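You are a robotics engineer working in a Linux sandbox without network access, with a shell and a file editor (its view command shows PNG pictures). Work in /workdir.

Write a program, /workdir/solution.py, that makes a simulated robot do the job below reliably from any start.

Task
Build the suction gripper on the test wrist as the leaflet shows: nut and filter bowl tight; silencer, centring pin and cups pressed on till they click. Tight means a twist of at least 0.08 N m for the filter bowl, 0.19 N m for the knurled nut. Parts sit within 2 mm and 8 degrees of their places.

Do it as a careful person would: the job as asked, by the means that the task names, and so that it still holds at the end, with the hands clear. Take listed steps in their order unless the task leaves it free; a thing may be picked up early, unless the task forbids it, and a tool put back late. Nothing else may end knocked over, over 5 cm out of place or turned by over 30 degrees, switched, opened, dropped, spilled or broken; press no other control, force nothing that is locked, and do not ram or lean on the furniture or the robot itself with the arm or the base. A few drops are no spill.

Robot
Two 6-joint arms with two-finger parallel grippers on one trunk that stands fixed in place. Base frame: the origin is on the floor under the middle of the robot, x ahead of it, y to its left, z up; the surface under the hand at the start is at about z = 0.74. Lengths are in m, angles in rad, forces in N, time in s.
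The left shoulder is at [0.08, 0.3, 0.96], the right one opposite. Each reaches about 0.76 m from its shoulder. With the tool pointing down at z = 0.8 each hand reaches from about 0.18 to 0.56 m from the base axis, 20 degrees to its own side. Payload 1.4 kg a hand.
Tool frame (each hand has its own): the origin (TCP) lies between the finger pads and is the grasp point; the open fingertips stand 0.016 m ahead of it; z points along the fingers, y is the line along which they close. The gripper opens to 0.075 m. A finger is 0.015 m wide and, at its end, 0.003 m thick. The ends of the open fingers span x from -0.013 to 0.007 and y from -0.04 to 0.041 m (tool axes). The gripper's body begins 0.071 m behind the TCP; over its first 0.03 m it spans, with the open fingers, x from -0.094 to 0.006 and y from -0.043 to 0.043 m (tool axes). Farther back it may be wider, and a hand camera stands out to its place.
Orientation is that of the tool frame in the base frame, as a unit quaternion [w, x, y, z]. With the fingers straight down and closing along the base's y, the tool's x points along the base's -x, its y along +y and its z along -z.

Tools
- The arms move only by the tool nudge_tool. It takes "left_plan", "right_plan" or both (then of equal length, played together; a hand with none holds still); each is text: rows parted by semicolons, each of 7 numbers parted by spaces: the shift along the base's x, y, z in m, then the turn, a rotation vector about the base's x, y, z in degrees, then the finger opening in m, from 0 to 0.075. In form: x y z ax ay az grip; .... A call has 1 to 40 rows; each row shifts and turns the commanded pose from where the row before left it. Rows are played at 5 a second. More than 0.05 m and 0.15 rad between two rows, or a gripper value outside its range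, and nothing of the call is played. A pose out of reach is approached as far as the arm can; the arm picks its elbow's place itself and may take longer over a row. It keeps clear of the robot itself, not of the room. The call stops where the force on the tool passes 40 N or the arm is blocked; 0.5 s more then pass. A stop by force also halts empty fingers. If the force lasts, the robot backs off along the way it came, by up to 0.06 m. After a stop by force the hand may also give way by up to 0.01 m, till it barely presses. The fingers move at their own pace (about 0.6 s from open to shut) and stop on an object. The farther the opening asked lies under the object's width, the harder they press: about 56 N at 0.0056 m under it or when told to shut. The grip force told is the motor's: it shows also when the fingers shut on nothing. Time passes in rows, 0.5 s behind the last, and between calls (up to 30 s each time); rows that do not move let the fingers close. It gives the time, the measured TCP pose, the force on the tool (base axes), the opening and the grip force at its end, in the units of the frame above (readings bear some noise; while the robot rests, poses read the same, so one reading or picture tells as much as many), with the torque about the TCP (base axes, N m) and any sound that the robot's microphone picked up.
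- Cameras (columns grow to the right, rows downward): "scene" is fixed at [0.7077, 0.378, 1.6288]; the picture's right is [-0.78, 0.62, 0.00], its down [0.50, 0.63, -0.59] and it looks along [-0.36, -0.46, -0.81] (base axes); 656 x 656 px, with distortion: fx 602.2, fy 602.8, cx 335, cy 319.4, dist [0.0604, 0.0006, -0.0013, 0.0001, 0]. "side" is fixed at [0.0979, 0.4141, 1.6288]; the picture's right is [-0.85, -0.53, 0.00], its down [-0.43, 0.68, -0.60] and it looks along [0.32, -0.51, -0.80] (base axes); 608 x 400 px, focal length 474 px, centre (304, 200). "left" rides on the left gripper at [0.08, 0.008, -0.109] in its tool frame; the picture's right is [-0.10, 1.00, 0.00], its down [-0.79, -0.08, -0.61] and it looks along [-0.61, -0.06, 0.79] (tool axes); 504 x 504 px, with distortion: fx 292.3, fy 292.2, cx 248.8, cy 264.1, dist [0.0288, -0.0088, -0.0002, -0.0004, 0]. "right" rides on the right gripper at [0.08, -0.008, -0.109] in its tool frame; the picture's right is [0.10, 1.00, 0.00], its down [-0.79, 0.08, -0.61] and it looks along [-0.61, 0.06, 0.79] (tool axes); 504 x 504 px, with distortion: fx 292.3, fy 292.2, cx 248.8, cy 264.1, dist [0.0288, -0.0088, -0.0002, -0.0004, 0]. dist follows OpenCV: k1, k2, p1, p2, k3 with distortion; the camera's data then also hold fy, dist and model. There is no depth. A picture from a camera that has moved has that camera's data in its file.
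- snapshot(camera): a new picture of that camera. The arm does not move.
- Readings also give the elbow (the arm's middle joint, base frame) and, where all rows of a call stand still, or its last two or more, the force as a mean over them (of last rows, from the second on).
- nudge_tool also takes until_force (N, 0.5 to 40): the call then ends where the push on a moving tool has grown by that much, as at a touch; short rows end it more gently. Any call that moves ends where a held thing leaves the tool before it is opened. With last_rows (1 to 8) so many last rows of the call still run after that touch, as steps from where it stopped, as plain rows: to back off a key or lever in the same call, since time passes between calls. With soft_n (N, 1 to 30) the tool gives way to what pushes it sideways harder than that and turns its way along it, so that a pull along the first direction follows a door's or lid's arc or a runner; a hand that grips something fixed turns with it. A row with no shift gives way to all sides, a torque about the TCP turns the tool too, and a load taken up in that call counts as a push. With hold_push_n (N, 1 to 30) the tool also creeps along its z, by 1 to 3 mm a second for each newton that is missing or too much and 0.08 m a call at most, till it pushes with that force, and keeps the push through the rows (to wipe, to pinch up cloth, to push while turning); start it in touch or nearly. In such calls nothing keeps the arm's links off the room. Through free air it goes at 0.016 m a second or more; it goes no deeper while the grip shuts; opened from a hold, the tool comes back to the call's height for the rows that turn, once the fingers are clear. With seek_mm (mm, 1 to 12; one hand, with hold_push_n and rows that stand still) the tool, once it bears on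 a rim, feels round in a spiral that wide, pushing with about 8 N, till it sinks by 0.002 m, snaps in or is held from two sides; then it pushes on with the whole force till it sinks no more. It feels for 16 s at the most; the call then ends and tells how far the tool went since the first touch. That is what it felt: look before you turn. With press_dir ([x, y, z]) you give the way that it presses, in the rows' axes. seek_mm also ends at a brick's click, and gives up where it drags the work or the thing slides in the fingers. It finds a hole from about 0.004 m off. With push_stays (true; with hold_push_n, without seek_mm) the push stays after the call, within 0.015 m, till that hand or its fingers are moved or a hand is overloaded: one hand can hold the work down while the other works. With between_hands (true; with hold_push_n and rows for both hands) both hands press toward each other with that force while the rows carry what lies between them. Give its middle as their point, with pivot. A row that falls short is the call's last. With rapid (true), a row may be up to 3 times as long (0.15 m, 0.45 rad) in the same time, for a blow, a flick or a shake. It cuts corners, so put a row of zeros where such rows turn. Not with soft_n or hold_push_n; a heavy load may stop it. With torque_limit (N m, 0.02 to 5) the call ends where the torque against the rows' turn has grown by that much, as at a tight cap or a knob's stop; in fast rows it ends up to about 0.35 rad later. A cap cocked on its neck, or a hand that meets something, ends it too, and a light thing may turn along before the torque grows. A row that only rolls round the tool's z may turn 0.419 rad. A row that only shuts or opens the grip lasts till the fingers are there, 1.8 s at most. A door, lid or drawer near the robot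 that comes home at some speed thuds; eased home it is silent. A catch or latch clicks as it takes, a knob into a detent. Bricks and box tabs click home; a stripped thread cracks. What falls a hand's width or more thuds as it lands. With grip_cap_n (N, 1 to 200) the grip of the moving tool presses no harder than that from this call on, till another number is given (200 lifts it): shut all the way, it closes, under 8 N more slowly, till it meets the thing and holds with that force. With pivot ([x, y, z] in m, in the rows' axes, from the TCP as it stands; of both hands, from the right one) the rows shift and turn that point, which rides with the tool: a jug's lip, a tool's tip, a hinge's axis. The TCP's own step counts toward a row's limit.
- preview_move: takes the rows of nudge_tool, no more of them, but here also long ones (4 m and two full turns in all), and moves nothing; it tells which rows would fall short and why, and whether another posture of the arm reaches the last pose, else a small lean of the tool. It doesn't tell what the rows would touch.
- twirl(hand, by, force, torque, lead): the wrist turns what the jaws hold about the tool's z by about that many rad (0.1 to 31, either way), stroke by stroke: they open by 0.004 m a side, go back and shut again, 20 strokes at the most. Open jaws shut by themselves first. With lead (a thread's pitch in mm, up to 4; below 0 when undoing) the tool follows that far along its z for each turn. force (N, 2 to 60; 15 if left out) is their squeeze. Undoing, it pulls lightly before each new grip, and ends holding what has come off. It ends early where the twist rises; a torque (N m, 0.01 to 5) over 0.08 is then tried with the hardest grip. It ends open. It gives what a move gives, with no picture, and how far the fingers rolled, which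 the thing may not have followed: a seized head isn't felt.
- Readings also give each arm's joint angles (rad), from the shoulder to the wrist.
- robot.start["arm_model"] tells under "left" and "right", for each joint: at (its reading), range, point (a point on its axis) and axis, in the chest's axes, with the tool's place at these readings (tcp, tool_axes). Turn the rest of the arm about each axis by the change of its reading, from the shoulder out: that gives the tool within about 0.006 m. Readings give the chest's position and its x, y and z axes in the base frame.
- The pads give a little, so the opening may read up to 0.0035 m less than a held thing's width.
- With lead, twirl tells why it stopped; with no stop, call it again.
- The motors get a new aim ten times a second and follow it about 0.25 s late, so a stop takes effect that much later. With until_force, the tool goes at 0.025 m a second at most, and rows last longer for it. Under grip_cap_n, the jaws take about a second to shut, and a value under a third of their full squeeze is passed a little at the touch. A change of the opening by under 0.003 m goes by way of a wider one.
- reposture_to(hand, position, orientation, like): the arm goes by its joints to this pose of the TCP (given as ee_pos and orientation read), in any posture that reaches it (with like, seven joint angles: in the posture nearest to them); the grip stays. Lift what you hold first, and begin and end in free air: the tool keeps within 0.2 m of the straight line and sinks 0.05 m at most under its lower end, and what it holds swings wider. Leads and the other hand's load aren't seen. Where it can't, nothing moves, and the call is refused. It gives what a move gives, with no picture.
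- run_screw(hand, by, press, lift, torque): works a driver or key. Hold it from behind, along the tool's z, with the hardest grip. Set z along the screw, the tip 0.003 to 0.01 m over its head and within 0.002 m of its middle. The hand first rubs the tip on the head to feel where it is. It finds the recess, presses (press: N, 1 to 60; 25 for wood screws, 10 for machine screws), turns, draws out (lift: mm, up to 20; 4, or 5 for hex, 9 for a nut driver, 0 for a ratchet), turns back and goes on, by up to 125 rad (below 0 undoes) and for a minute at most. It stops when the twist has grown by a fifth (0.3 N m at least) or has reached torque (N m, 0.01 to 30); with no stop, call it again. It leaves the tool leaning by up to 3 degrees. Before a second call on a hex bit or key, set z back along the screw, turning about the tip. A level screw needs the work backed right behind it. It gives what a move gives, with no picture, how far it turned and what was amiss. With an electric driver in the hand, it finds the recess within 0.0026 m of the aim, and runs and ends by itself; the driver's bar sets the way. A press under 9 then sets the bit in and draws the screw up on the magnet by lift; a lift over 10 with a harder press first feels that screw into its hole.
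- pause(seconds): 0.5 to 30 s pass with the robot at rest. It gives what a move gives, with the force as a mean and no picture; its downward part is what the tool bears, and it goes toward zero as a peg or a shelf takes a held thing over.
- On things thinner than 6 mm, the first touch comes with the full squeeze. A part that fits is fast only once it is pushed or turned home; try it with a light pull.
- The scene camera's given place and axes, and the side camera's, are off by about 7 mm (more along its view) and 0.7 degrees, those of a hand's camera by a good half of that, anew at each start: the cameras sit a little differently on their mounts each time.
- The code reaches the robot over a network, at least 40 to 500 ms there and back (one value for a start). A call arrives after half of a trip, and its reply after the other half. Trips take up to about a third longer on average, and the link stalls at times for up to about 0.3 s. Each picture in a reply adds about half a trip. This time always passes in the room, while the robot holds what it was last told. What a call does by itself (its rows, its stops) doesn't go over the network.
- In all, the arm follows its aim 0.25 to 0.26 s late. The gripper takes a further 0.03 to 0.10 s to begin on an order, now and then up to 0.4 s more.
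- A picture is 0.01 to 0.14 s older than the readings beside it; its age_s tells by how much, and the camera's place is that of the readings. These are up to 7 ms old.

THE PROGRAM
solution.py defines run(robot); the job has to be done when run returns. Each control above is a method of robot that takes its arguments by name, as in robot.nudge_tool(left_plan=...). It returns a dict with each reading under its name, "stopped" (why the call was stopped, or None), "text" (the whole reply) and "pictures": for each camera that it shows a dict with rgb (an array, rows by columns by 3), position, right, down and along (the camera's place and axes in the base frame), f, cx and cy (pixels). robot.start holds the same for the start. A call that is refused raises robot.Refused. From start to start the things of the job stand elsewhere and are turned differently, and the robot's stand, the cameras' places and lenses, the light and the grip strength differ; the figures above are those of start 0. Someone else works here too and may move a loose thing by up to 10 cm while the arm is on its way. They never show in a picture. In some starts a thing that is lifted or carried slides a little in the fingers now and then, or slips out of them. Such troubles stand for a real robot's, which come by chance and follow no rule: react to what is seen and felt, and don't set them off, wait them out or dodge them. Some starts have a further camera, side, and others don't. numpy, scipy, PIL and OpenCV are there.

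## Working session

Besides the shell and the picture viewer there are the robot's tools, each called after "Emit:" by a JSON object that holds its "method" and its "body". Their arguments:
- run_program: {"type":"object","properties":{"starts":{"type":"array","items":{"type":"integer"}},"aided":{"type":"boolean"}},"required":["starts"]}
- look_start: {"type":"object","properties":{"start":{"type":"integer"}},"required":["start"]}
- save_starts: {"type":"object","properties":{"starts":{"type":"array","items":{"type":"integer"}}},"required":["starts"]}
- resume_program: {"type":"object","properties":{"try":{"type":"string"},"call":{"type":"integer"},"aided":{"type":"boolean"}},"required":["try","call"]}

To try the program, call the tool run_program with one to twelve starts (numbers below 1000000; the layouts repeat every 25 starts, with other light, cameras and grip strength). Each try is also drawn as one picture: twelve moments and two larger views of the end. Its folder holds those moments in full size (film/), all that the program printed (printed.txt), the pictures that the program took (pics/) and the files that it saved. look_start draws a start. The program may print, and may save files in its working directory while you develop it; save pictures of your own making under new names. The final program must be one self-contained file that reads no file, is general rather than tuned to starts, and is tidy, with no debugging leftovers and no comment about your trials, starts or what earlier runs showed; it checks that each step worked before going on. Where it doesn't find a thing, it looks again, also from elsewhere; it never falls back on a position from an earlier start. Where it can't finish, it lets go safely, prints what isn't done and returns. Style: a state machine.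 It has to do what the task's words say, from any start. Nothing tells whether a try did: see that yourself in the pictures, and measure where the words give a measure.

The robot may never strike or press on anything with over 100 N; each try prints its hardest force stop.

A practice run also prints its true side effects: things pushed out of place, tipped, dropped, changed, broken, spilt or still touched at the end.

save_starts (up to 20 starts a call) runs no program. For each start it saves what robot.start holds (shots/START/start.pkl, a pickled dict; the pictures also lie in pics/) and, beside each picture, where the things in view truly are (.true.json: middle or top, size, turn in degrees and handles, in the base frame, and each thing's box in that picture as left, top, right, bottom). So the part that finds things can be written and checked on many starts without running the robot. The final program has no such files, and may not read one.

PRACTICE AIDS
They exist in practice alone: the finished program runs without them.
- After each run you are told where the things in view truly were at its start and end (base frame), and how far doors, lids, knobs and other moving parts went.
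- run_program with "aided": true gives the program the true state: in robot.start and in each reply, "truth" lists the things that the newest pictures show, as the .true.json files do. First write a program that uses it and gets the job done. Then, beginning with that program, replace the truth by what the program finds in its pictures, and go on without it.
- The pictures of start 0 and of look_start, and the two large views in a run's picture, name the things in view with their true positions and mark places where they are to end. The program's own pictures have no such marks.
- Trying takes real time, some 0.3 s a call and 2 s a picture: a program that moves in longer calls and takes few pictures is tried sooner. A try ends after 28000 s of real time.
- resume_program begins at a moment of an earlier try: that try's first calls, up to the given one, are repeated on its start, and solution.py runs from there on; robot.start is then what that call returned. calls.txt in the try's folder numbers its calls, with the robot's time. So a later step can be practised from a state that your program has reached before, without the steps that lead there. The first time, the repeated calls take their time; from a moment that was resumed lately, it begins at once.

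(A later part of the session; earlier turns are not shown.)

```bash
cd /workdir
awk '$1>=306 && $1<=400' runs/026_start78/log.txt | grep -E "=====|# |look" | cut -c1-175 | head -60
```

```text
306 627.6 # ends bowl lean 0 way 2.0
306 627.6 # ends sile lean 0 way 2.0
306 627.6   look  wris:+0.62/798/0 16/16 
306 627.6 ===== RESULT centring pin t 14 attempts 1 missing [] mine [0] true [0]
308 631.2   look cart:+0.67/119/0 wris:+0.63/342/0 9/9 true [0.387, -0.188, 0.755] [0.74, 0.77] yaw 73.0 tilt 0 err [ 0.5 -1.7 -0.4]
310 633.9   look cart:+0.68/119/0 wris:+0.61/306/0 7/7 true [0.387, -0.188, 0.755] [0.74, 0.77] yaw 73.0 tilt 0 err [ 0.5 -1.7 -0.4]
312 636.6   look cart:+0.69/119/0 wris:+0.61/251/0 7/7 true [0.387, -0.188, 0.755] [0.74, 0.77] yaw 73.0 tilt 0 err [ 0.5 -1.7 -0.4]
318 647.0 ===== DROP cart
318 647.0 ===== TROUBLE dropped
319 648.3 # forget cart [0.392, -0.176, 0.794] True
320 650.3 ===== choose g  
320 650.3 ===== survey ['nozzle cartridge']
322 652.9   look  wris:+0.63/453/0 13/13 
324 655.6   look  wris:+0.62/664/0 9/9 
326 658.4 # new cart [0.326, -0.292, 0.744] tilt 85 merit 0.64 yaw 149.0 tilt 90 err [ 1.6 -1.8 -1.3]
326 658.4   look  wris:+0.62/320/0 14/14 
328 662.1 # ends bowl lean 0 way 2.0
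328 662.1 # ends sile lean 0 way 2.0
328 662.1   look  wris:+0.60/799/0 11/12 leaf:-0.68/77/0 
328 662.1 ===== choose approach cart aside cost 4.9 right psi 126 [0.326, -0.292, 0.744]
330 670.2   look cart:+0.64/95/7 wris:+0.55/344/0 13/13 true [0.332, -0.277, 0.746] [0.739, 0.753] yaw 149.0 tilt 90 err [ 1.9  1.3 -1.1]
330 670.2 ===== choose approach coup aside cost 3.9 left psi 35 [0.609, 0.02, 0.739]
332 681.3 # ends bowl lean 0 way 2.0
332 681.3 # ends sile lean 0 way 2.0
332 681.3   look  wris:+0.62/802/0 15/16 cart:-0.32/120/2 
332 681.3 ===== RESULT nozzle cartridge t 36 attempts 3 missing [] mine [122] true [90]
334 685.7   look elem:+0.81/99/0 wris:+0.60/181/0 3/3 true [0.571, -0.217, 0.75] [0.74, 0.76] yaw 127.0 tilt 0 err [ 0.9 -1.2 -0.6]
336 687.8   look elem:+0.80/99/0 wris:+0.62/139/1 3/3 true [0.571, -0.217, 0.75] [0.74, 0.76] yaw 127.0 tilt 0 err [ 0.9 -1.2 -0.6]
339 692.1   look elem:+0.67/100/1  2/2 true [0.571, -0.217, 0.75] [0.74, 0.76] yaw 127.0 tilt 0 err [ 0.9 -1.2 -0.6]
345 704.0 ===== DROP elem
345 704.0 ===== TROUBLE dropped
346 705.5 # forget elem [0.45, -0.203, 0.789] True
347 707.6 ===== choose g  
347 707.6 ===== survey ['filter element']
349 710.9 # new elem [0.437, -0.254, 0.746] tilt 89 merit 0.87 yaw -16.0 tilt 90 err [ 1.3 -2.4 -1.4]
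349 710.9   look  wris:+0.62/775/0 10/10 
351 713.9 # ends bowl lean 0 way 2.0
351 713.9   look  wris:+0.58/560/0 9/10 leaf:-0.67/80/0 
351 713.9 ===== choose approach elem aside cost 6.9 right psi 99 [0.437, -0.254, 0.747]
353 722.2 # forget cart [0.329, -0.287, 0.753] True
353 722.2   look elem:+0.64/102/0  5/6 cart:-0.32/91/0 true [0.433, -0.261, 0.748] [0.74, 0.755] yaw -16.0 tilt 90 err [ 0.6 -3.2 -2.3]
355 724.5   look elem:+0.63/101/1  4/4 true [0.433, -0.261, 0.748] [0.74, 0.755] yaw -16.0 tilt 90 err [ 0.7 -3.3 -2.3]
357 727.0   look elem:+0.63/101/0  4/4 true [0.433, -0.261, 0.748] [0.74, 0.755] yaw -16.0 tilt 90 err [ 0.7 -3.4 -2.4]
361 732.5   look elem:+0.65/66/0  5/5 true [0.433, -0.261, 0.779] [0.771, 0.786] yaw -22.0 tilt 90 err [ 0.7 -3.2 -2.4]
361 732.5 ===== carry elem aside cost 3.4 right psi 99
363 743.2   look elem:+0.64/66/0  3/3 true [0.293, 0.141, 0.775] [0.767, 0.784] yaw -169.0 tilt 87 err [ 1.4 -1.  -1.4]
363 743.2 # slid elem [-0.   0.  -0.  -3.1 -0.   0.5] True
365 745.6   look elem:+0.63/66/0  3/3 true [0.293, 0.141, 0.756] [0.747, 0.765] yaw 155.0 tilt 87 err [ 1.4 -0.4 -2. ]
367 748.4   look elem:+0.65/66/0  3/3 true [0.292, 0.141, 0.748] [0.739, 0.757] yaw 155.0 tilt 87 err [ 1.5 -0.8 -1.9]
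371 753.3   look elem:+0.58/102/2  3/3 true [0.292, 0.139, 0.747] [0.739, 0.756] yaw -59.0 tilt 90 err [ 1.3 -0.7 -0.8]
371 753.3 ===== choose g  
371 753.3 ===== survey ['nozzle cartridge']
373 758.1 # ends bowl lean 0 way 2.0
373 758.1 # ends sile lean 0 way 2.0
373 758.1 # new cart [0.326, -0.291, 0.744] tilt 88 merit 0.58 yaw 149.0 tilt 90 err [ 1.2 -1.5 -1.3]
373 758.1   look  wris:+0.61/765/0 14/15 rack:-0.51/96/0 
375 760.9 # ends bowl lean 0 way 2.0
375 760.9 # ends sile lean 0 way 2.0
375 760.9   look  wris:+0.58/802/0 11/13 leaf:-0.66/73/0 rack:-0.58/67/0 
375 760.9 ===== choose approach elem aside cost 3.3 left psi 77 [0.285, 0.133, 0.746]
```

```bash
cd /workdir && awk '$1>=87 && $1<=170' runs/026_start85/log.txt | grep -E "=====|# |look" | cut -c1-175 | head -50
```

```text
87 179.6   look   4/4 
87 179.6 ===== RESULT knurled nut t 39 attempts 2 missing [] mine [179] true [180]
89 185.5   look sile:+0.69/116/1 wris:+0.57/197/1 6/6 true [0.458, -0.456, 0.754] [0.74, 0.768] yaw 50.0 tilt 0 err [-0.7 -1.3  0.1]
91 187.9   look sile:+0.70/116/0 wris:+0.62/122/2 4/4 true [0.458, -0.456, 0.754] [0.74, 0.768] yaw 50.0 tilt 0 err [-0.7 -1.2  0.1]
93 190.5   look sile:+0.63/116/1  3/3 true [0.458, -0.456, 0.754] [0.74, 0.768] yaw 50.0 tilt 0 err [-0.8 -1.3  0.1]
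99 199.7 ===== DROP sile
99 199.7 ===== TROUBLE dropped
100 200.8 # forget sile [0.449, -0.444, 0.811] True
101 202.8 ===== choose g  
101 202.8 ===== survey ['silencer']
103 205.1 # new sile [0.46, -0.449, 0.748] tilt 83 merit 0.68 yaw -34.0 tilt 90 err [-0.8 -1.7 -0.2]
103 205.1   look  wris:+0.61/676/1 7/8 rack:-0.28/173/2 
105 210.0   look  wris:+0.61/495/1 10/12 leaf:-0.76/72/2 rack:-0.60/104/0 
107 213.1   look  wris:+0.62/391/2 9/11 leaf:-0.80/82/3 rack:-0.56/83/10 
107 213.1 ===== choose approach sile aside cost 3.7 right psi 94 [0.46, -0.448, 0.749]
109 220.5   look sile:+0.53/147/0 wris:+0.64/228/0 4/4 true [0.468, -0.435, 0.75] [0.739, 0.762] yaw -34.0 tilt 90 err [-0.6 -0.4 -0.1]
109 220.5 ===== choose approach sile aside cost 3.7 right psi 102 [0.46, -0.447, 0.751]
111 226.4   look sile:+0.53/147/0 wris:+0.64/255/6 5/5 true [0.468, -0.435, 0.75] [0.739, 0.762] yaw -34.0 tilt 90 err [-0.9 -0.5 -0. ]
113 229.2   look sile:+0.54/147/0 wris:+0.65/155/7 4/4 true [0.468, -0.435, 0.75] [0.739, 0.762] yaw -34.0 tilt 90 err [-0.8 -0.5 -0. ]
116 233.8   look sile:+0.50/147/0 wris:+0.62/105/0 4/4 true [0.468, -0.435, 0.75] [0.739, 0.762] yaw -34.0 tilt 90 err [-0.9 -0.5  0.1]
120 239.1   look sile:+0.60/105/2 wris:+0.56/193/6 5/5 true [0.466, -0.434, 0.78] [0.77, 0.791] yaw -68.0 tilt 91 err [-0.7 -0.5  0.6]
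120 239.1 ===== carry sile aside cost 2.2 right psi 103
122 247.0   look sile:+0.63/104/0  3/3 true [0.306, -0.132, 0.774] [0.763, 0.785] yaw 36.0 tilt 88 err [-1.   0.7 -0.2]
124 249.2   look sile:+0.55/104/0  3/3 true [0.305, -0.132, 0.755] [0.744, 0.766] yaw 28.0 tilt 88 err [-1.6  0.9 -0.3]
126 251.7   look sile:+0.55/105/0  3/3 true [0.305, -0.131, 0.751] [0.74, 0.762] yaw 24.0 tilt 88 err [-0.3  0.6 -0.1]
130 256.3   look sile:+0.52/147/2  3/3 true [0.308, -0.134, 0.75] [0.738, 0.762] yaw 164.0 tilt 90 err [-2.8  1.7 -0.3]
130 256.3 ===== choose g  
130 256.3 ===== survey []
132 258.4 # ends sile lean 93 way 1.0
132 258.4   look   5/5 
132 258.4 ===== choose approach sile aside cost 2.3 right psi 93 [0.302, -0.146, 0.751]
134 264.7   look sile:+0.48/147/1  2/2 true [0.308, -0.134, 0.75] [0.738, 0.762] yaw 164.0 tilt 90 err [-2.8  1.5  0.2]
136 267.0   look sile:+0.48/147/0  2/2 true [0.308, -0.134, 0.75] [0.738, 0.762] yaw 164.0 tilt 90 err [-2.8  1.6  0.1]
138 269.4   look sile:+0.47/147/1  2/2 true [0.308, -0.134, 0.75] [0.738, 0.762] yaw 164.0 tilt 90 err [-2.8  1.6  0.1]
142 274.3   look sile:+0.60/108/0  2/2 true [0.307, -0.136, 0.778] [0.766, 0.79] yaw 167.0 tilt 91 err [-3.4  1.1  0.1]
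142 274.3 ===== carry sile aside cost 2.1 right psi 93
144 278.0   look sile:+0.57/108/0  3/3 true [0.289, -0.132, 0.775] [0.762, 0.787] yaw 152.0 tilt 87 err [-2.9  2.3 -0.4]
146 280.2   look sile:+0.55/108/0  2/2 true [0.286, -0.13, 0.755] [0.742, 0.768] yaw 153.0 tilt 87 err [-2.5  1.9 -0.5]
148 282.6   look sile:+0.57/108/0  2/2 true [0.285, -0.131, 0.75] [0.738, 0.763] yaw 155.0 tilt 88 err [-2.4  2.2 -0.2]
152 287.6   look sile:+0.49/147/0  3/3 true [0.286, -0.132, 0.75] [0.737, 0.763] yaw 165.0 tilt 90 err [-2.9  2.  -0.4]
152 287.6 ===== choose g  
152 287.6 ===== survey []
154 289.8 # ends sile lean 93 way 1.0
154 289.8   look   5/5 
154 289.8 ===== choose approach sile aside cost 2.3 right psi 93 [0.28, -0.143, 0.751]
156 296.1   look sile:+0.46/148/1  3/3 true [0.286, -0.132, 0.75] [0.737, 0.763] yaw 165.0 tilt 90 err [-2.9  1.9 -0. ]
158 298.4   look sile:+0.48/147/0  2/2 true [0.286, -0.132, 0.75] [0.737, 0.763] yaw 165.0 tilt 90 err [-2.9  1.9 -0.1]
160 301.3   look sile:+0.49/147/0  2/2 true [0.286, -0.132, 0.75] [0.737, 0.763] yaw 165.0 tilt 90 err [-2.9  1.9  0. ]
164 306.1   look sile:+0.53/105/2  3/3 true [0.287, -0.132, 0.78] [0.767, 0.793] yaw 165.0 tilt 90 err [-3.6  1.7 -0.2]
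164 306.1 ===== carry sile aside cost 2.1 right psi 92
```

```bash
cd /workdir && wc -l src/* && ls dev
```

```text
    13 src/00_head.py
    94 src/10_frames.py
   118 src/20_shape.py
   145 src/25_parts.py
   216 src/30_picture.py
   146 src/35_search.py
   100 src/40_kinematics.py
   199 src/50_world.py
   217 src/60_arm.py
   284 src/70_plan.py
    37 src/75_seats.py
   177 src/80_cell.py
   305 src/85_skills.py
   122 src/87_screw.py
   253 src/90_job.py
  2426 total
aid.py
bench.py
c1.py
cams.py
colours.py
dbench.py
dropbench.py
drops.py
drops2.py
dview.py
e1.py
e2.py
e3.py
e4.py
e5.py
e6.py
ed.py
errstruct.py
fg.py
getdrops.py
getviews.py
herr.py
hv.py
hv2.py
jr.py
lags.py
last.py
mock.py
mouth.py
ov.py
plan_all.py
prof.py
rec.py
rel.py
replay.py
rp.py
s1.py
s2.py
s3.py
sbench.py
sdata.py
seval.py
shapefit.py
show.sh
showdrops.py
showfits.py
sshow.py
sync.py
t1.py
t2.py
t3.py
t4.py
t5.py
t6.py
top.py
trace.py
wr.py
wy.py
```

```bash
cd /workdir && cat src/70_plan.py
```

```text
# ---------------------------------------------------------------- planning grasps and ways

PAD = np.array([-1.0, 0.0, 10.0]) * MM
TIPS = np.c_[[FINGER_FAR[0], FINGER_NEAR[0]], [0, 0], [FINGER_Z[0]] * 2] * MM
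OVERHANGS = np.array([(-0.095, 0, -0.06, 1), (0.107, 0, -0.1, 1)])
TIP_CLEARANCE = 1.5 * MM
FINGER_GAPS = ((7 * MM, 0.0), (4 * MM, 1.0))
RELEASE_GAP = 3 * MM
HOVER = 0.04
SIGHT = unit(np.array([-0.3, 0.0, 1.0]))
SNAG_REACH = np.r_[0.025, 0.025, 0.2, [14 * DEG] * 3]
RELAY_COST, EASY, FAR_FROM_DONE = 0.3, 2.0, 12.0


def grasp_frame(yaw, tilt, height):
    """The tool in a part's frame. With the part upright, the lowest corner of the fingers is at height."""
    axes = rotation(UP * yaw) @ rotation((0, -tilt, 0)) @ DOWNWARD
    return frame(UP * (height - ((TIPS - PAD) @ axes.T)[:, 2].min()) - axes @ PAD, axes)


class Obstacles:
    """What the hand and its load must keep clear of, as things stand now. Things not yet seen may be unseen high.
    Snags are tool poses at which something has gone wrong."""

    def __init__(self, world, wrist, without=(), unseen=0.0, further=(), snags=()):
        self.table, self.snags = world.table.pose[2, 3] + unseen, snags
        self.bodies = [(body.shape, body.pose) for body in world.things()
                       if body not in without and not isinstance(body.parent, Hand)] + list(further)
        self.middles = np.array([apply(pose, shape.middle) for shape, pose in self.bodies]).reshape(-1, 3)
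        self.sizes = np.array([shape.size for shape, _ in self.bodies])
        self.tops = [apply(pose, shape.corners)[:, 2].max() for shape, pose in self.bodies]
        self.wrist = wrist.pose[:3, 3] if wrist else None

    def room(self, points):
        """Distance of points from the neighbouring station."""
        if self.wrist is None:
            return 1.0
        _, y, z = (points - self.wrist).T
        return np.maximum(0.45 - y, z - 0.08).min()

    def gap(self, shape, pose, enough=0.02, floor=0.0):
        """Distance of the shape at this pose from the nearest obstacle. For fingertips the table is lower by floor."""
        corners = apply(pose, shape.corners)
        lowest = corners[:, 2].min()
        gap = min(enough, (corners[:, 2] + floor * (shape.corners[:, 2] > -0.02)).min() - self.table, self.room(corners))
        back = inverse(pose)
        near = shape.distance(apply(back, self.middles)) - self.sizes if self.bodies else []
        for (other, place), top, distance in zip(self.bodies, self.tops, near):
            if distance < gap and lowest - top < gap:
                gap = min(gap, shape.distance(apply(back @ place, other.skin)).min(),
                          other.distance(apply(inverse(place), corners)).min())
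        return gap


def way_gap(arm, obstacles, first, last, opening):
    """The least distance from obstacles along a straight joint move; it may be as near as at either end."""
    ends = arm.chain.pose(np.array([first, last]))
    count = int(np.linalg.norm(base_step(*ends) * (1, 1, 1, 0.13, 0.13, 0.13)) / 0.014) + 3
    path = np.linspace(first, last, count)
    gaps = np.minimum(arm.chain.trunk_gap(path) + 0.012, 0.03)
    for k, pose in enumerate(arm.hand.poses_at(path)):
        gaps[k] = obstacles.gap(hand_shape(round(opening / MM)), pose, gaps[k])
        if arm.load:
            gaps[k] = obstacles.gap(arm.load.kind.shape, pose @ arm.load.local, gaps[k])
    return gaps


def find_way(arm, obstacles, goal, opening):
    """Joint stations that lead to the goal clear of everything, by as short a detour as will do."""
    def detours(joints):
        pose = arm.chain.pose(joints)
        inward = unit((arm.chain.root - pose[:3, 3]) * (1, 1, 0))
        found = [(0.0, joints)]
        for lift, pull in itertools.product((0.03, 0.06, 0.1, 0.14, 0.19, 0.24), (0, 0.025, 0.06, 0.12, 0.2)):
            station, room = arm.chain.solve(shifted(pose, UP * lift + inward * pull))
            if room > JOINT_ROOM:
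                found.append((lift + 0.7 * pull, station))
        return found

    @functools.lru_cache(None)
    def shortfall(first, last):
        gaps = way_gap(arm, obstacles, np.array(first), np.array(last), opening)
        wanted = np.full(len(gaps), 0.022)
        ramp = 0.002 * np.arange(len(gaps)) - 0.002
        if first == here:
            wanted = np.minimum(wanted, gaps[0] + ramp)
        if last == there:
            wanted = np.minimum(wanted, gaps[-1] + ramp[::-1])
        return max(0.0, (wanted - gaps).max())

    here, there = tuple(arm.joints), tuple(goal)
    pairs = sorted(itertools.product(detours(arm.joints), detours(goal)), key=lambda pair: pair[0][0] + pair[1][0])
    best = (np.inf, None)
    for (_, first), (_, second) in pairs:
        stations = list(dict.fromkeys([here, tuple(first), tuple(second), there]))
        legs = list(zip(stations, stations[1:]))
        worst = 0.0
        for leg in legs[:1] + legs[:0:-1]:
            if worst < best[0]:
                worst = max(worst, shortfall(*leg))
        if worst < best[0]:
            best = (worst, [np.array(station) for station in stations[1:]])
        if worst == 0:
            break
    return best


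def reach_cost(arm, poses, rise):
    """What it costs the arm to take each tool pose and to rise from it; infinite where it can't."""
    poses = np.asarray(poses)
    joints, room = arm.hand.solve(poses)
    raised = poses.copy()
    raised[..., 2, 3] += rise
    room = np.minimum(room, arm.hand.solve(raised)[1])
    cost = 0.25 * joints[..., 5] ** 2 + 0.5 * (joints[..., 4] - np.pi / 2) ** 2 + 0.04 / np.maximum(room, 0.01)
    cost = cost + 3 * np.maximum(np.abs(joints[..., 0]) - 0.9, 0)
    over_table = (poses[..., 2, :] @ OVERHANGS.T).min(-1) > TABLE
    return np.where((room > JOINT_ROOM + 0.02) & over_table, cost, np.inf)


def best_view(arms, obstacles, point, distance, turn=0.0):
    """The arm (rather the first) and tool pose for a look at the point, from about turn off the arm's own side."""
    choices = []
    for rank, arm in enumerate(arms):
        bearing = np.arctan2(*(point - arm.chain.root)[1::-1])
        turns, tilts = (grid.ravel() * DEG for grid in np.meshgrid(np.arange(-90, 91, 15), np.arange(-10, 41, 5)))
        poses = np.tile(np.eye(4), (len(turns), 1, 1))
        poses[:, :3, :3] = turn_about(2, bearing + turns) @ turn_about(1, -tilts) @ DOWNWARD
        poses[:, :3, 3] = point - poses[:, :3, :3] @ (arm.mount[:3, 3] + distance * SIGHT)
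        costs = reach_cost(arm, poses, 0.0) + ((tilts - 0.25) / 0.3) ** 2 + 3 * (turns - turn) ** 2 + 0.5 * rank
        choices += [(cost, arm, pose) for cost, pose in zip(costs, poses) if cost < np.inf]
    for _, arm, pose in sorted(choices, key=lambda choice: choice[0]):
        if obstacles.gap(hand_shape(round(arm.opening / MM)), pose, 0.03) > 0.02:
            return arm, pose
    return None, None


@functools.lru_cache(None)
def standing_grasps(kind):
    """Candidate grasps of a standing part, as tool poses in its frame, and their costs."""
    yaws = np.arange(0, 2 * np.pi - 0.1, kind.square or 15 * DEG)
    choices = list(itertools.product(yaws, range(-20, 51, 5), enumerate(kind.heights)))
    return (np.array([grasp_frame(yaw, tilt * DEG, height) for yaw, tilt, (_, height) in choices]),
            np.array([((tilt - 12) / 22) ** 2 + 0.8 * rank for _, tilt, (rank, _) in choices]))


@functools.lru_cache(None)
def inverted_grasps(kind):
    """The same for a round part on its head, which is to be laid on its side."""
    choices = list(itertools.product(range(0, 360, 15), (-50, -45, -40, -35, 35, 40, 45, 50)))
    return (np.array([kind.flip @ grasp_frame(yaw * DEG, tilt * DEG, kind.inverted) for yaw, tilt in choices]),
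            np.array([((tilt - 5) / 45) ** 2 for _, tilt in choices]))


def lying_grasps(kind, pose):
    """The same for a round part on its side: the fingers close level and end just over the table."""
    up, floor = pose[2, :3], apply(pose, kind.shape.corners)[:, 2].min()
    grasps, costs = [], []
    for side, tilt in itertools.product((-1, 1), np.arange(-45, 51, 5) * DEG):
        grasp = grasp_frame(np.arctan2(-side * up[1], -side * up[0]), tilt + side * lean_of(pose), kind.heights[0])
        lack = floor + TIP_CLEARANCE - apply(pose @ grasp, TIPS)[:, 2].min()
        grasps.append(shifted(grasp, max(lack, 0) * up * (1, 1, 0) / (up[:2] @ up[:2])))
        costs.append(((tilt - 5 * DEG) / (45 * DEG)) ** 2)
    return np.array(grasps), np.array(costs)


def grasps_of(kind, pose):
    if stands(pose):
        return standing_grasps(kind)
    return inverted_grasps(kind) if stands(pose @ kind.flip) else lying_grasps(kind, pose)


def alike(kind, pose):
    """The poses that look the same as this one."""
    return np.array([pose @ frame(yaw=yaw) for yaw in np.arange(0, 2 * np.pi - 0.1, kind.period or 15 * DEG)])


def cramp(obstacles, kind, pose, gap, floor=0.012):
    """A cost for how near the hand, opened round a part, comes to other things; infinite if too near."""
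    clear = obstacles.gap(hand_shape(round((kind.width + 2 * gap) / MM)), pose, 0.01, floor)
    snags = sum(np.linalg.norm(base_step(snag, pose) / SNAG_REACH) < 1 for snag in obstacles.snags)
    return (0.01 - clear) * 150 + 1.5 * snags if clear > 0.001 else np.inf


class Move:
    """One carry of a part: by which arm, with what grasp and opening, to what pose, and whether that is its seat."""

    def __init__(self, cost=np.inf, arm=None, grasp=None, opening=None, goal=None):
        self.cost, self.arm, self.grasp, self.opening, self.goal, self.home = cost, arm, grasp, opening, goal, False


class Carry:
    """Plans how to move one part, from the table or as a hand holds it. At its goal, a round part is spun about its
    own axis so that the fingers close along the goal's y."""

    def __init__(self, arms, obstacles, part):
        self.arms, self.obstacles, self.kind, self.start = arms, obstacles, part.kind, part.pose
        self.holder = next((arm for arm in arms if arm.load is part), None)
        if self.holder:
            self.grasps = inverse(part.local)[None]
            self.costs = [np.array([0.0 if arm is self.holder else np.inf]) for arm in arms]
        else:
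            self.grasps, costs = grasps_of(part.kind, part.pose)
            self.costs = [costs + reach_cost(arm, part.pose @ self.grasps, HOVER) for arm in arms]
        closing = np.arctan2(self.grasps[:, 0, 1], self.grasps[:, 1, 1]) * (not self.kind.period)
        self.spins = np.array([frame(yaw=yaw) for yaw in closing])
        self.held, self.taking = self.spins @ self.grasps, functools.lru_cache(None)(self.taking)

    def taking(self, index):
        """What it costs to get the fingers round the part with a grasp, and their opening."""
        if self.holder:
            return 0.0, None
        return min((cramp(self.obstacles, self.kind, self.start @ self.grasps[index], gap) + extra,
                    min(self.kind.width + 2 * gap, WIDE_OPEN)) for gap, extra in FINGER_GAPS)

    def least(self):
        """The cost of the cheapest grasp."""
        costs, best = np.min(self.costs, axis=0), np.inf
        for g in np.argsort(costs):
            if costs[g] < best:
                best = min(best, costs[g] + self.taking(g)[0])
        return best

    def to(self, goals, rise, extras=0.0, limit=np.inf):
        """The cheapest move to one of the goals, each of which costs extras more."""
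        totals = np.full((len(self.arms), len(self.grasps), len(goals)), np.inf)
        for arm, costs, total in zip(self.arms, self.costs, totals):
            able = costs < limit
            if able.any():
                total[able] = costs[able, None] + extras + reach_cost(arm, goals @ self.held[able, None], rise)
        best, checks = Move(limit), 0
        for index in np.argsort(totals, axis=None):
            a, g, k = np.unravel_index(index, totals.shape)
            if totals[a, g, k] >= best.cost or checks > 250:
                break
            cost = totals[a, g, k] + self.taking(g)[0]
            if cost < best.cost:
                cost, checks = cost + cramp(self.obstacles, self.kind, goals[k] @ self.held[g], RELEASE_GAP), checks + 1
            if cost < best.cost:
                best = Move(cost, self.arms[a], self.grasps[g], self.taking(g)[1], goals[k] @ self.spins[g])
        return best

    def stops(self, rest):
        """Poses on the table with room for the part, and a cost for how crowded each is."""
        obstacles, round_ = self.obstacles, stands(rest) and not self.kind.period
        x, y = np.meshgrid(np.arange(-0.21, 0.03, 0.02), np.arange(-0.32, 0.33, 0.02))
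        spots = np.c_[x.ravel(), y.ravel(), 0 * x.ravel()] + np.r_[obstacles.wrist[:2], obstacles.table]
        clear = np.min([shape.distance(apply(inverse(pose), spots + UP * 0.005)) for shape, pose in obstacles.bodies], 0)
        clear = np.minimum(clear, np.hypot(x, y).ravel() - 0.09)
        clear -= self.kind.shape.radius if stands(rest) else 2 * self.kind.shape.size
        free = clear > min(0.012, np.sort(clear)[-3])
        yaws = [0.0] if round_ else np.arange(0, (self.kind.period or 2 * np.pi) - 0.1, 15 * DEG)
        return (np.array([frame(spot, yaw=yaw) @ rest for spot in spots[free] for yaw in yaws]),
                np.repeat(25 * np.maximum(0.045 - clear[free], 0), len(yaws)))

    def ranked_stops(self, rest, goals, rise):
        """The best places to set the part down, with the cost of the move from there to one of the goals."""
        grasps, costs = grasps_of(self.kind, rest)
        stops, crowding = self.stops(rest)
        onward = np.full(len(stops), FAR_FROM_DONE)
        for arm in self.arms:
            placing = costs[:, None] + reach_cost(arm, goals @ grasps[:, None], rise)
            for g, k in enumerate(placing.argmin(1)):
                if placing[g, k] < onward.max():
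                    cost = placing[g, k] + cramp(self.obstacles, self.kind, goals[k] @ grasps[g], RELEASE_GAP)
                    onward = np.minimum(onward, cost + reach_cost(arm, stops @ grasps[g], HOVER))
        extras = onward + crowding + RELAY_COST
        keep = np.argsort(extras)[:500]
        turns = alike(self.kind, np.eye(4))[::1 if self.kind.period else 2 if stands(rest) else 12]
        return (stops[keep, None] @ turns).reshape(-1, 4, 4), np.repeat(extras[keep], len(turns))

    def best(self, goals, rise, may_seat):
        """The next move toward one of the goals: straight there, to a stop on the table, or for want of that to one
        where the part lies on its side."""
        move = self.to(goals, rise) if may_seat else Move()
        move.home = True
        for rest in self.kind.rests[:2]:
            if move.cost > EASY:
                stops, extras = self.ranked_stops(rest, goals, rise)
                relay = self.to(stops, HOVER, extras, move.cost)
                move, goals, rise = relay if relay.arm else move, stops[::5], HOVER
            if move.arm:
                break
        return move
```

```bash
cd /workdir && cat src/90_job.py
```

```text
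# ---------------------------------------------------------------- the state machine

MOST_ATTEMPTS, MOST_SETBACKS, MOST_VIEWS = 30, 14, 90


class GiveUp(Exception):
    """The job can't be finished."""


class Job(Bench):
    """Each state is a method that does one step, checks it and returns the next state."""

    def __init__(self, robot):
        super().__init__(robot)
        self.seats, self.seat, self.part, self.move, self.insertion = leaflet(), None, None, None, None
        self.attempts, self.setbacks, self.views, self.trouble, self.regrasp = 0, 0, 0, None, False
        self.lookouts = [(y, turn) for turn in (0.0, 0.5, -0.5) for y in (-0.2, 0.1, -0.45, 0.35)]
        self.trials, self.tour, self.early = list(itertools.product(self.arms, (0.4, -0.4))), [], []

    def run(self):
        state = self.locate
        while state:
            try:
                state = state()
            except GiveUp as reason:
                print(f"Giving up: {reason}.")
                state = self.abandon
            except Exception as trouble:
                self.trouble, state = trouble, self.recover

    # -- finding things

    def glance(self, point, distance, turn=0.0, arms=None):
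        if self.go_to_view(point, distance, turn, arms):
            self.look(self.arm, search=True)

    def locate(self):
        """Looks from high up for the test wrist and the leaflet."""
        if self.lookouts and not self.bodies(BOARD):
            y, turn = self.lookouts.pop(0)
            self.glance(np.array([0.5, y, TABLE]), 0.4, turn)
            return self.locate
        if not self.wrist:
            raise GiveUp("the test wrist wasn't found")
        self.lookouts, self.unseen = [], 0.05
        self.trials.sort(key=lambda trial: trial[0] is not self.arm)
        return self.calibrate

    def calibrate(self):
        """Shows each arm the test wrist from two sides, which tells how far the arm is off its readings."""
        if not self.trials:
            return self.begin_survey
        arm, turn = self.trials.pop(0)
        self.glance(apply(self.wrist.pose, UP * 0.04), 0.28, turn, [arm])
        return self.calibrate

    def begin_survey(self):
        rows = [(x, y) for k, y in enumerate((0.11, 0.29, -0.07, -0.25)) for x in (0.11, -0.04, -0.19)[::(-1) ** k]]
        points = [np.r_[self.wrist.pose[:2, 3] + row, TABLE] for row in rows]
        if self.hints:
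            points.sort(key=lambda point: np.linalg.norm(point - self.hints[-1]))
        self.tour = [(point, turn) for turn in (0.0, 0.6, -0.6) for point in points]
        self.views, self.unseen = 0, 0.05
        return self.survey

    def survey(self):
        """Looks round until every part has been seen twice, or there is nowhere left to look."""
        unsure, self.views = self.unsure(), self.views + 1
        if self.views > MOST_VIEWS or not (unsure or self.missing() and (self.hints or self.tour)):
            self.hints, self.tour, self.unseen = [], [], 0.0
            self.early = [part for part in self.loose() if part.sure and (not stands(part.pose) or self.walled_in(part))]
            return self.choose
        if unsure:
            part = min(unsure, key=lambda part: np.linalg.norm((part.pose - self.arm.hand.pose)[:2, 3]))
            part.visits += 1
            turn = 0.4 * (-1) ** part.visits
            if part.right_way < 1 and abs(part.pose[2, 2]) < 0.5:
                axis, ray = part.pose[:2, 2], part.pose[:2, 3] - self.arm.chain.root[:2]
                turn = wrap(np.arctan2(*axis[::-1]) - np.arctan2(*ray[::-1]) + turn / 3, np.pi)
            self.glance(apply(part.pose, part.shape.middle * UP), 0.22, turn)
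        elif self.hints:
            self.glance(self.hints.pop(), 0.27)
        else:
            point, turn = self.tour.pop(0)
            self.toppled.update(self.missing() if turn else ())
            self.glance(point, 0.27, turn)
        return self.survey

    # -- deciding

    def open_seat(self, kind=None):
        """The next seat to be filled, of all or for a kind of part; of like ones, the farthest from the robot."""
        seats = [seat for seat in self.seats if not seat.done and kind in (None, seat.kind)]
        return max((seat for seat in seats if seat.kind is seats[0].kind), default=None,
                   key=lambda seat: round(self.place_of(seat)[0, 3] / 0.02))

    def walled_in(self, part):
        """Whether the growing gripper would keep the hand from the part."""
        if not self.open_seat(part.kind) or np.linalg.norm((part.pose - self.wrist.pose)[:2, 3]) > 0.25:
            return False
        last = max(k for k, seat in enumerate(self.seats) if seat.kind is part.kind)
        coming = [(seat.kind.shape, self.place_of(seat)) for seat in self.seats[:last] if not seat.part]
        earlier = [other for other in self.loose() if PARTS.index(other.kind) <= PARTS.index(part.kind)]
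        now, then = (Carry(self.arms, self.obstacles(*earlier, further=further), part).least() for further in ([], coming))
        return then > max(now + 1, 1.5 * EASY)

    def neighbours(self, parts):
        return [other for other in self.loose() if other not in parts and self.open_seat(other.kind) and any(
            np.linalg.norm((other.pose - part.pose)[:2, 3]) < 0.06 + part.shape.radius + other.shape.radius for part in parts)]

    def plan(self, part, may_seat=True):
        seat = self.open_seat(part.kind)
        goals = alike(part.kind, shifted(self.place_of(seat), UP * (seat.loose - seat.height)))
        return Carry(self.arms, self.obstacles(part), part).best(goals, seat.rise, may_seat and seat is self.seat)

    def choose(self):
        """Picks the next move: first what can't wait, then the part that is due, else what stands in its way."""
        self.seat, self.part, self.attempts = self.open_seat(), None, self.attempts + 1
        if not self.seat:
            return self.finish
        if self.attempts > MOST_ATTEMPTS:
            raise GiveUp(f"the {self.seat.kind.name} couldn't be fitted")
        if self.seat.part:
            return self.screw
        if self.unsure() or self.hints and self.missing():
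            return self.begin_survey
        due = self.loose(self.seat.kind)
        early = [part for part in self.loose() if part in self.early and self.open_seat(part.kind)]
        for part in early * (self.attempts < MOST_ATTEMPTS / 2) + due + self.neighbours(due):
            self.part, self.move = part, self.plan(part, stands(part.pose))
            if self.move.arm:
                return self.approach
        raise GiveUp(f"the {self.seat.kind.name} " + ("can't be reached" if due else "wasn't found"))

    # -- moving a part

    def approach(self):
        """Hovers over the part. If it isn't quite as it was thought to be, the move is planned anew."""
        part, move, before = self.part, self.move, self.part.local
        self.use(move.arm)
        self.travel(move.arm, shifted(part.pose @ move.grasp, UP * HOVER), move.opening)
        self.sight(part, search=bool(self.missing()))
        step = step_between(before, part.local)
        changed = np.linalg.norm(step[:3]) > 6 * MM or np.linalg.norm(step[3:6 if part.kind.period else 5]) > 5 * DEG
        return self.choose if changed else self.pick

    def pick(self):
        self.regrasp = not stands(self.part.pose)
        self.take(self.part, self.move.grasp)
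        return self.carry

    def carry(self):
        """Plans the way on with the part as it really lies in the fingers."""
        self.regrasp |= self.check_load() is False
        self.move = self.plan(self.part, not self.regrasp)
        if not self.move.arm:
            raise Trouble(f"there is no place for the {self.part.kind.name}")
        return self.insert if self.move.home else self.relay

    def relay(self):
        self.set_down(self.move.goal)
        self.early = [part for part in self.early if part is not self.part or not stands(part.pose)]
        return self.choose

    def insert(self):
        self.insertion = Insertion(self, self.seat, self.move.goal)
        self.insertion.run()
        return self.release

    def release(self):
        self.let_go(self.wrist)
        return self.check

    def check(self):
        """Makes sure that the part sits where it belongs, if need be from other sides. One that doesn't is taken anew."""
        seat, part, insertion, there = self.seat, self.part, self.insertion, False
        for turn in (None, 0.5, -0.5):
            if turn is None or self.go_to_view(self.place_of(seat)[:3, 3], 0.22, turn):
                there = insertion.locate()
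                if there and insertion.seated:
                    insertion.assume(max(insertion.offset[2], seat.height) if seat.torque else seat.height, SEATED)
                    part.seat, seat.part, self.part = seat, part, None
                    return self.screw if seat.torque else self.done
        part.hand_over(self.world.table, spread(0.5, 0.5))
        self.insertion = None
        if not there:
            raise Lost(f"the {part.kind.name} isn't in its seat")
        return self.choose

    def screw(self):
        Screwing(self, self.seat).run()
        return self.done

    def done(self):
        self.seat.done, self.attempts, self.setbacks, self.insertion, self.snags = True, 0, 0, None, []
        return self.choose

    # -- when something goes wrong

    def recover(self):
        """Gets the hand clear. A part that it still holds is tried once more, then taken anew; a lost one is sought."""
        arm, part, self.setbacks = self.arm, self.part, self.setbacks + 1
        if self.setbacks > MOST_SETBACKS:
            raise GiveUp(self.trouble)
        if not isinstance(self.trouble, Lost):
            self.snags.append(arm.hand.pose)
        arm.relax()
        if self.holds() and arm.clicked and self.insertion and self.seat.clicks:
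            self.insertion.pressed = True
            return self.release
        if self.holds():
            self.regrasp, self.insertion = self.regrasp or self.setbacks % 2 == 0, None
            self.lift()
            return self.carry
        if part and self.insertion and np.hypot(*self.insertion.offset[:2]) < 0.01:
            return self.release if arm.load else self.check
        self.insertion = None
        if arm.load or part and isinstance(self.trouble, Lost):
            self.forget(part)
            arm.load = self.part = None
        if arm.opening > 2 * MM and arm.grip == 0:
            arm.set_grip(min(arm.opening + 2 * RELEASE_GAP + 2 * MM, WIDE_OPEN))
        if self.wrist and arm.hand.pose[2, 3] < TABLE + 0.2:
            self.lift()
        return self.locate if self.lookouts else self.calibrate if self.trials else self.survey if self.tour else self.choose

    def abandon(self):
        """Puts down what is held and clears the hands."""
            if self.holds():
                self.lift()
                move = self.plan(self.arm.load, False)
                if move.arm:
                    self.set_down(move.goal)
            if self.holds():
                pose = self.arm.hand.pose
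                drop = apply(self.arm.load.pose, self.arm.load.shape.corners)[:, 2].min() - TABLE
                with contextlib.suppress(Stopped):
                    self.arm.follow(self.arm.line(shifted(pose, -UP * drop), 0.005), touching=True, until_force=12)
                self.let_go(self.world.table)
        return self.finish

    def finish(self):
        for arm in sorted(self.arms, key=lambda arm: arm is not self.arm):
                self.park(arm)
        undone = [seat.kind.name + " (not tight)" * bool(seat.part) for seat in self.seats if not seat.done]
        print("Not done: " + ", ".join(undone) if undone else "The suction gripper is built.")


def run(robot):
    Job(robot).run()
```

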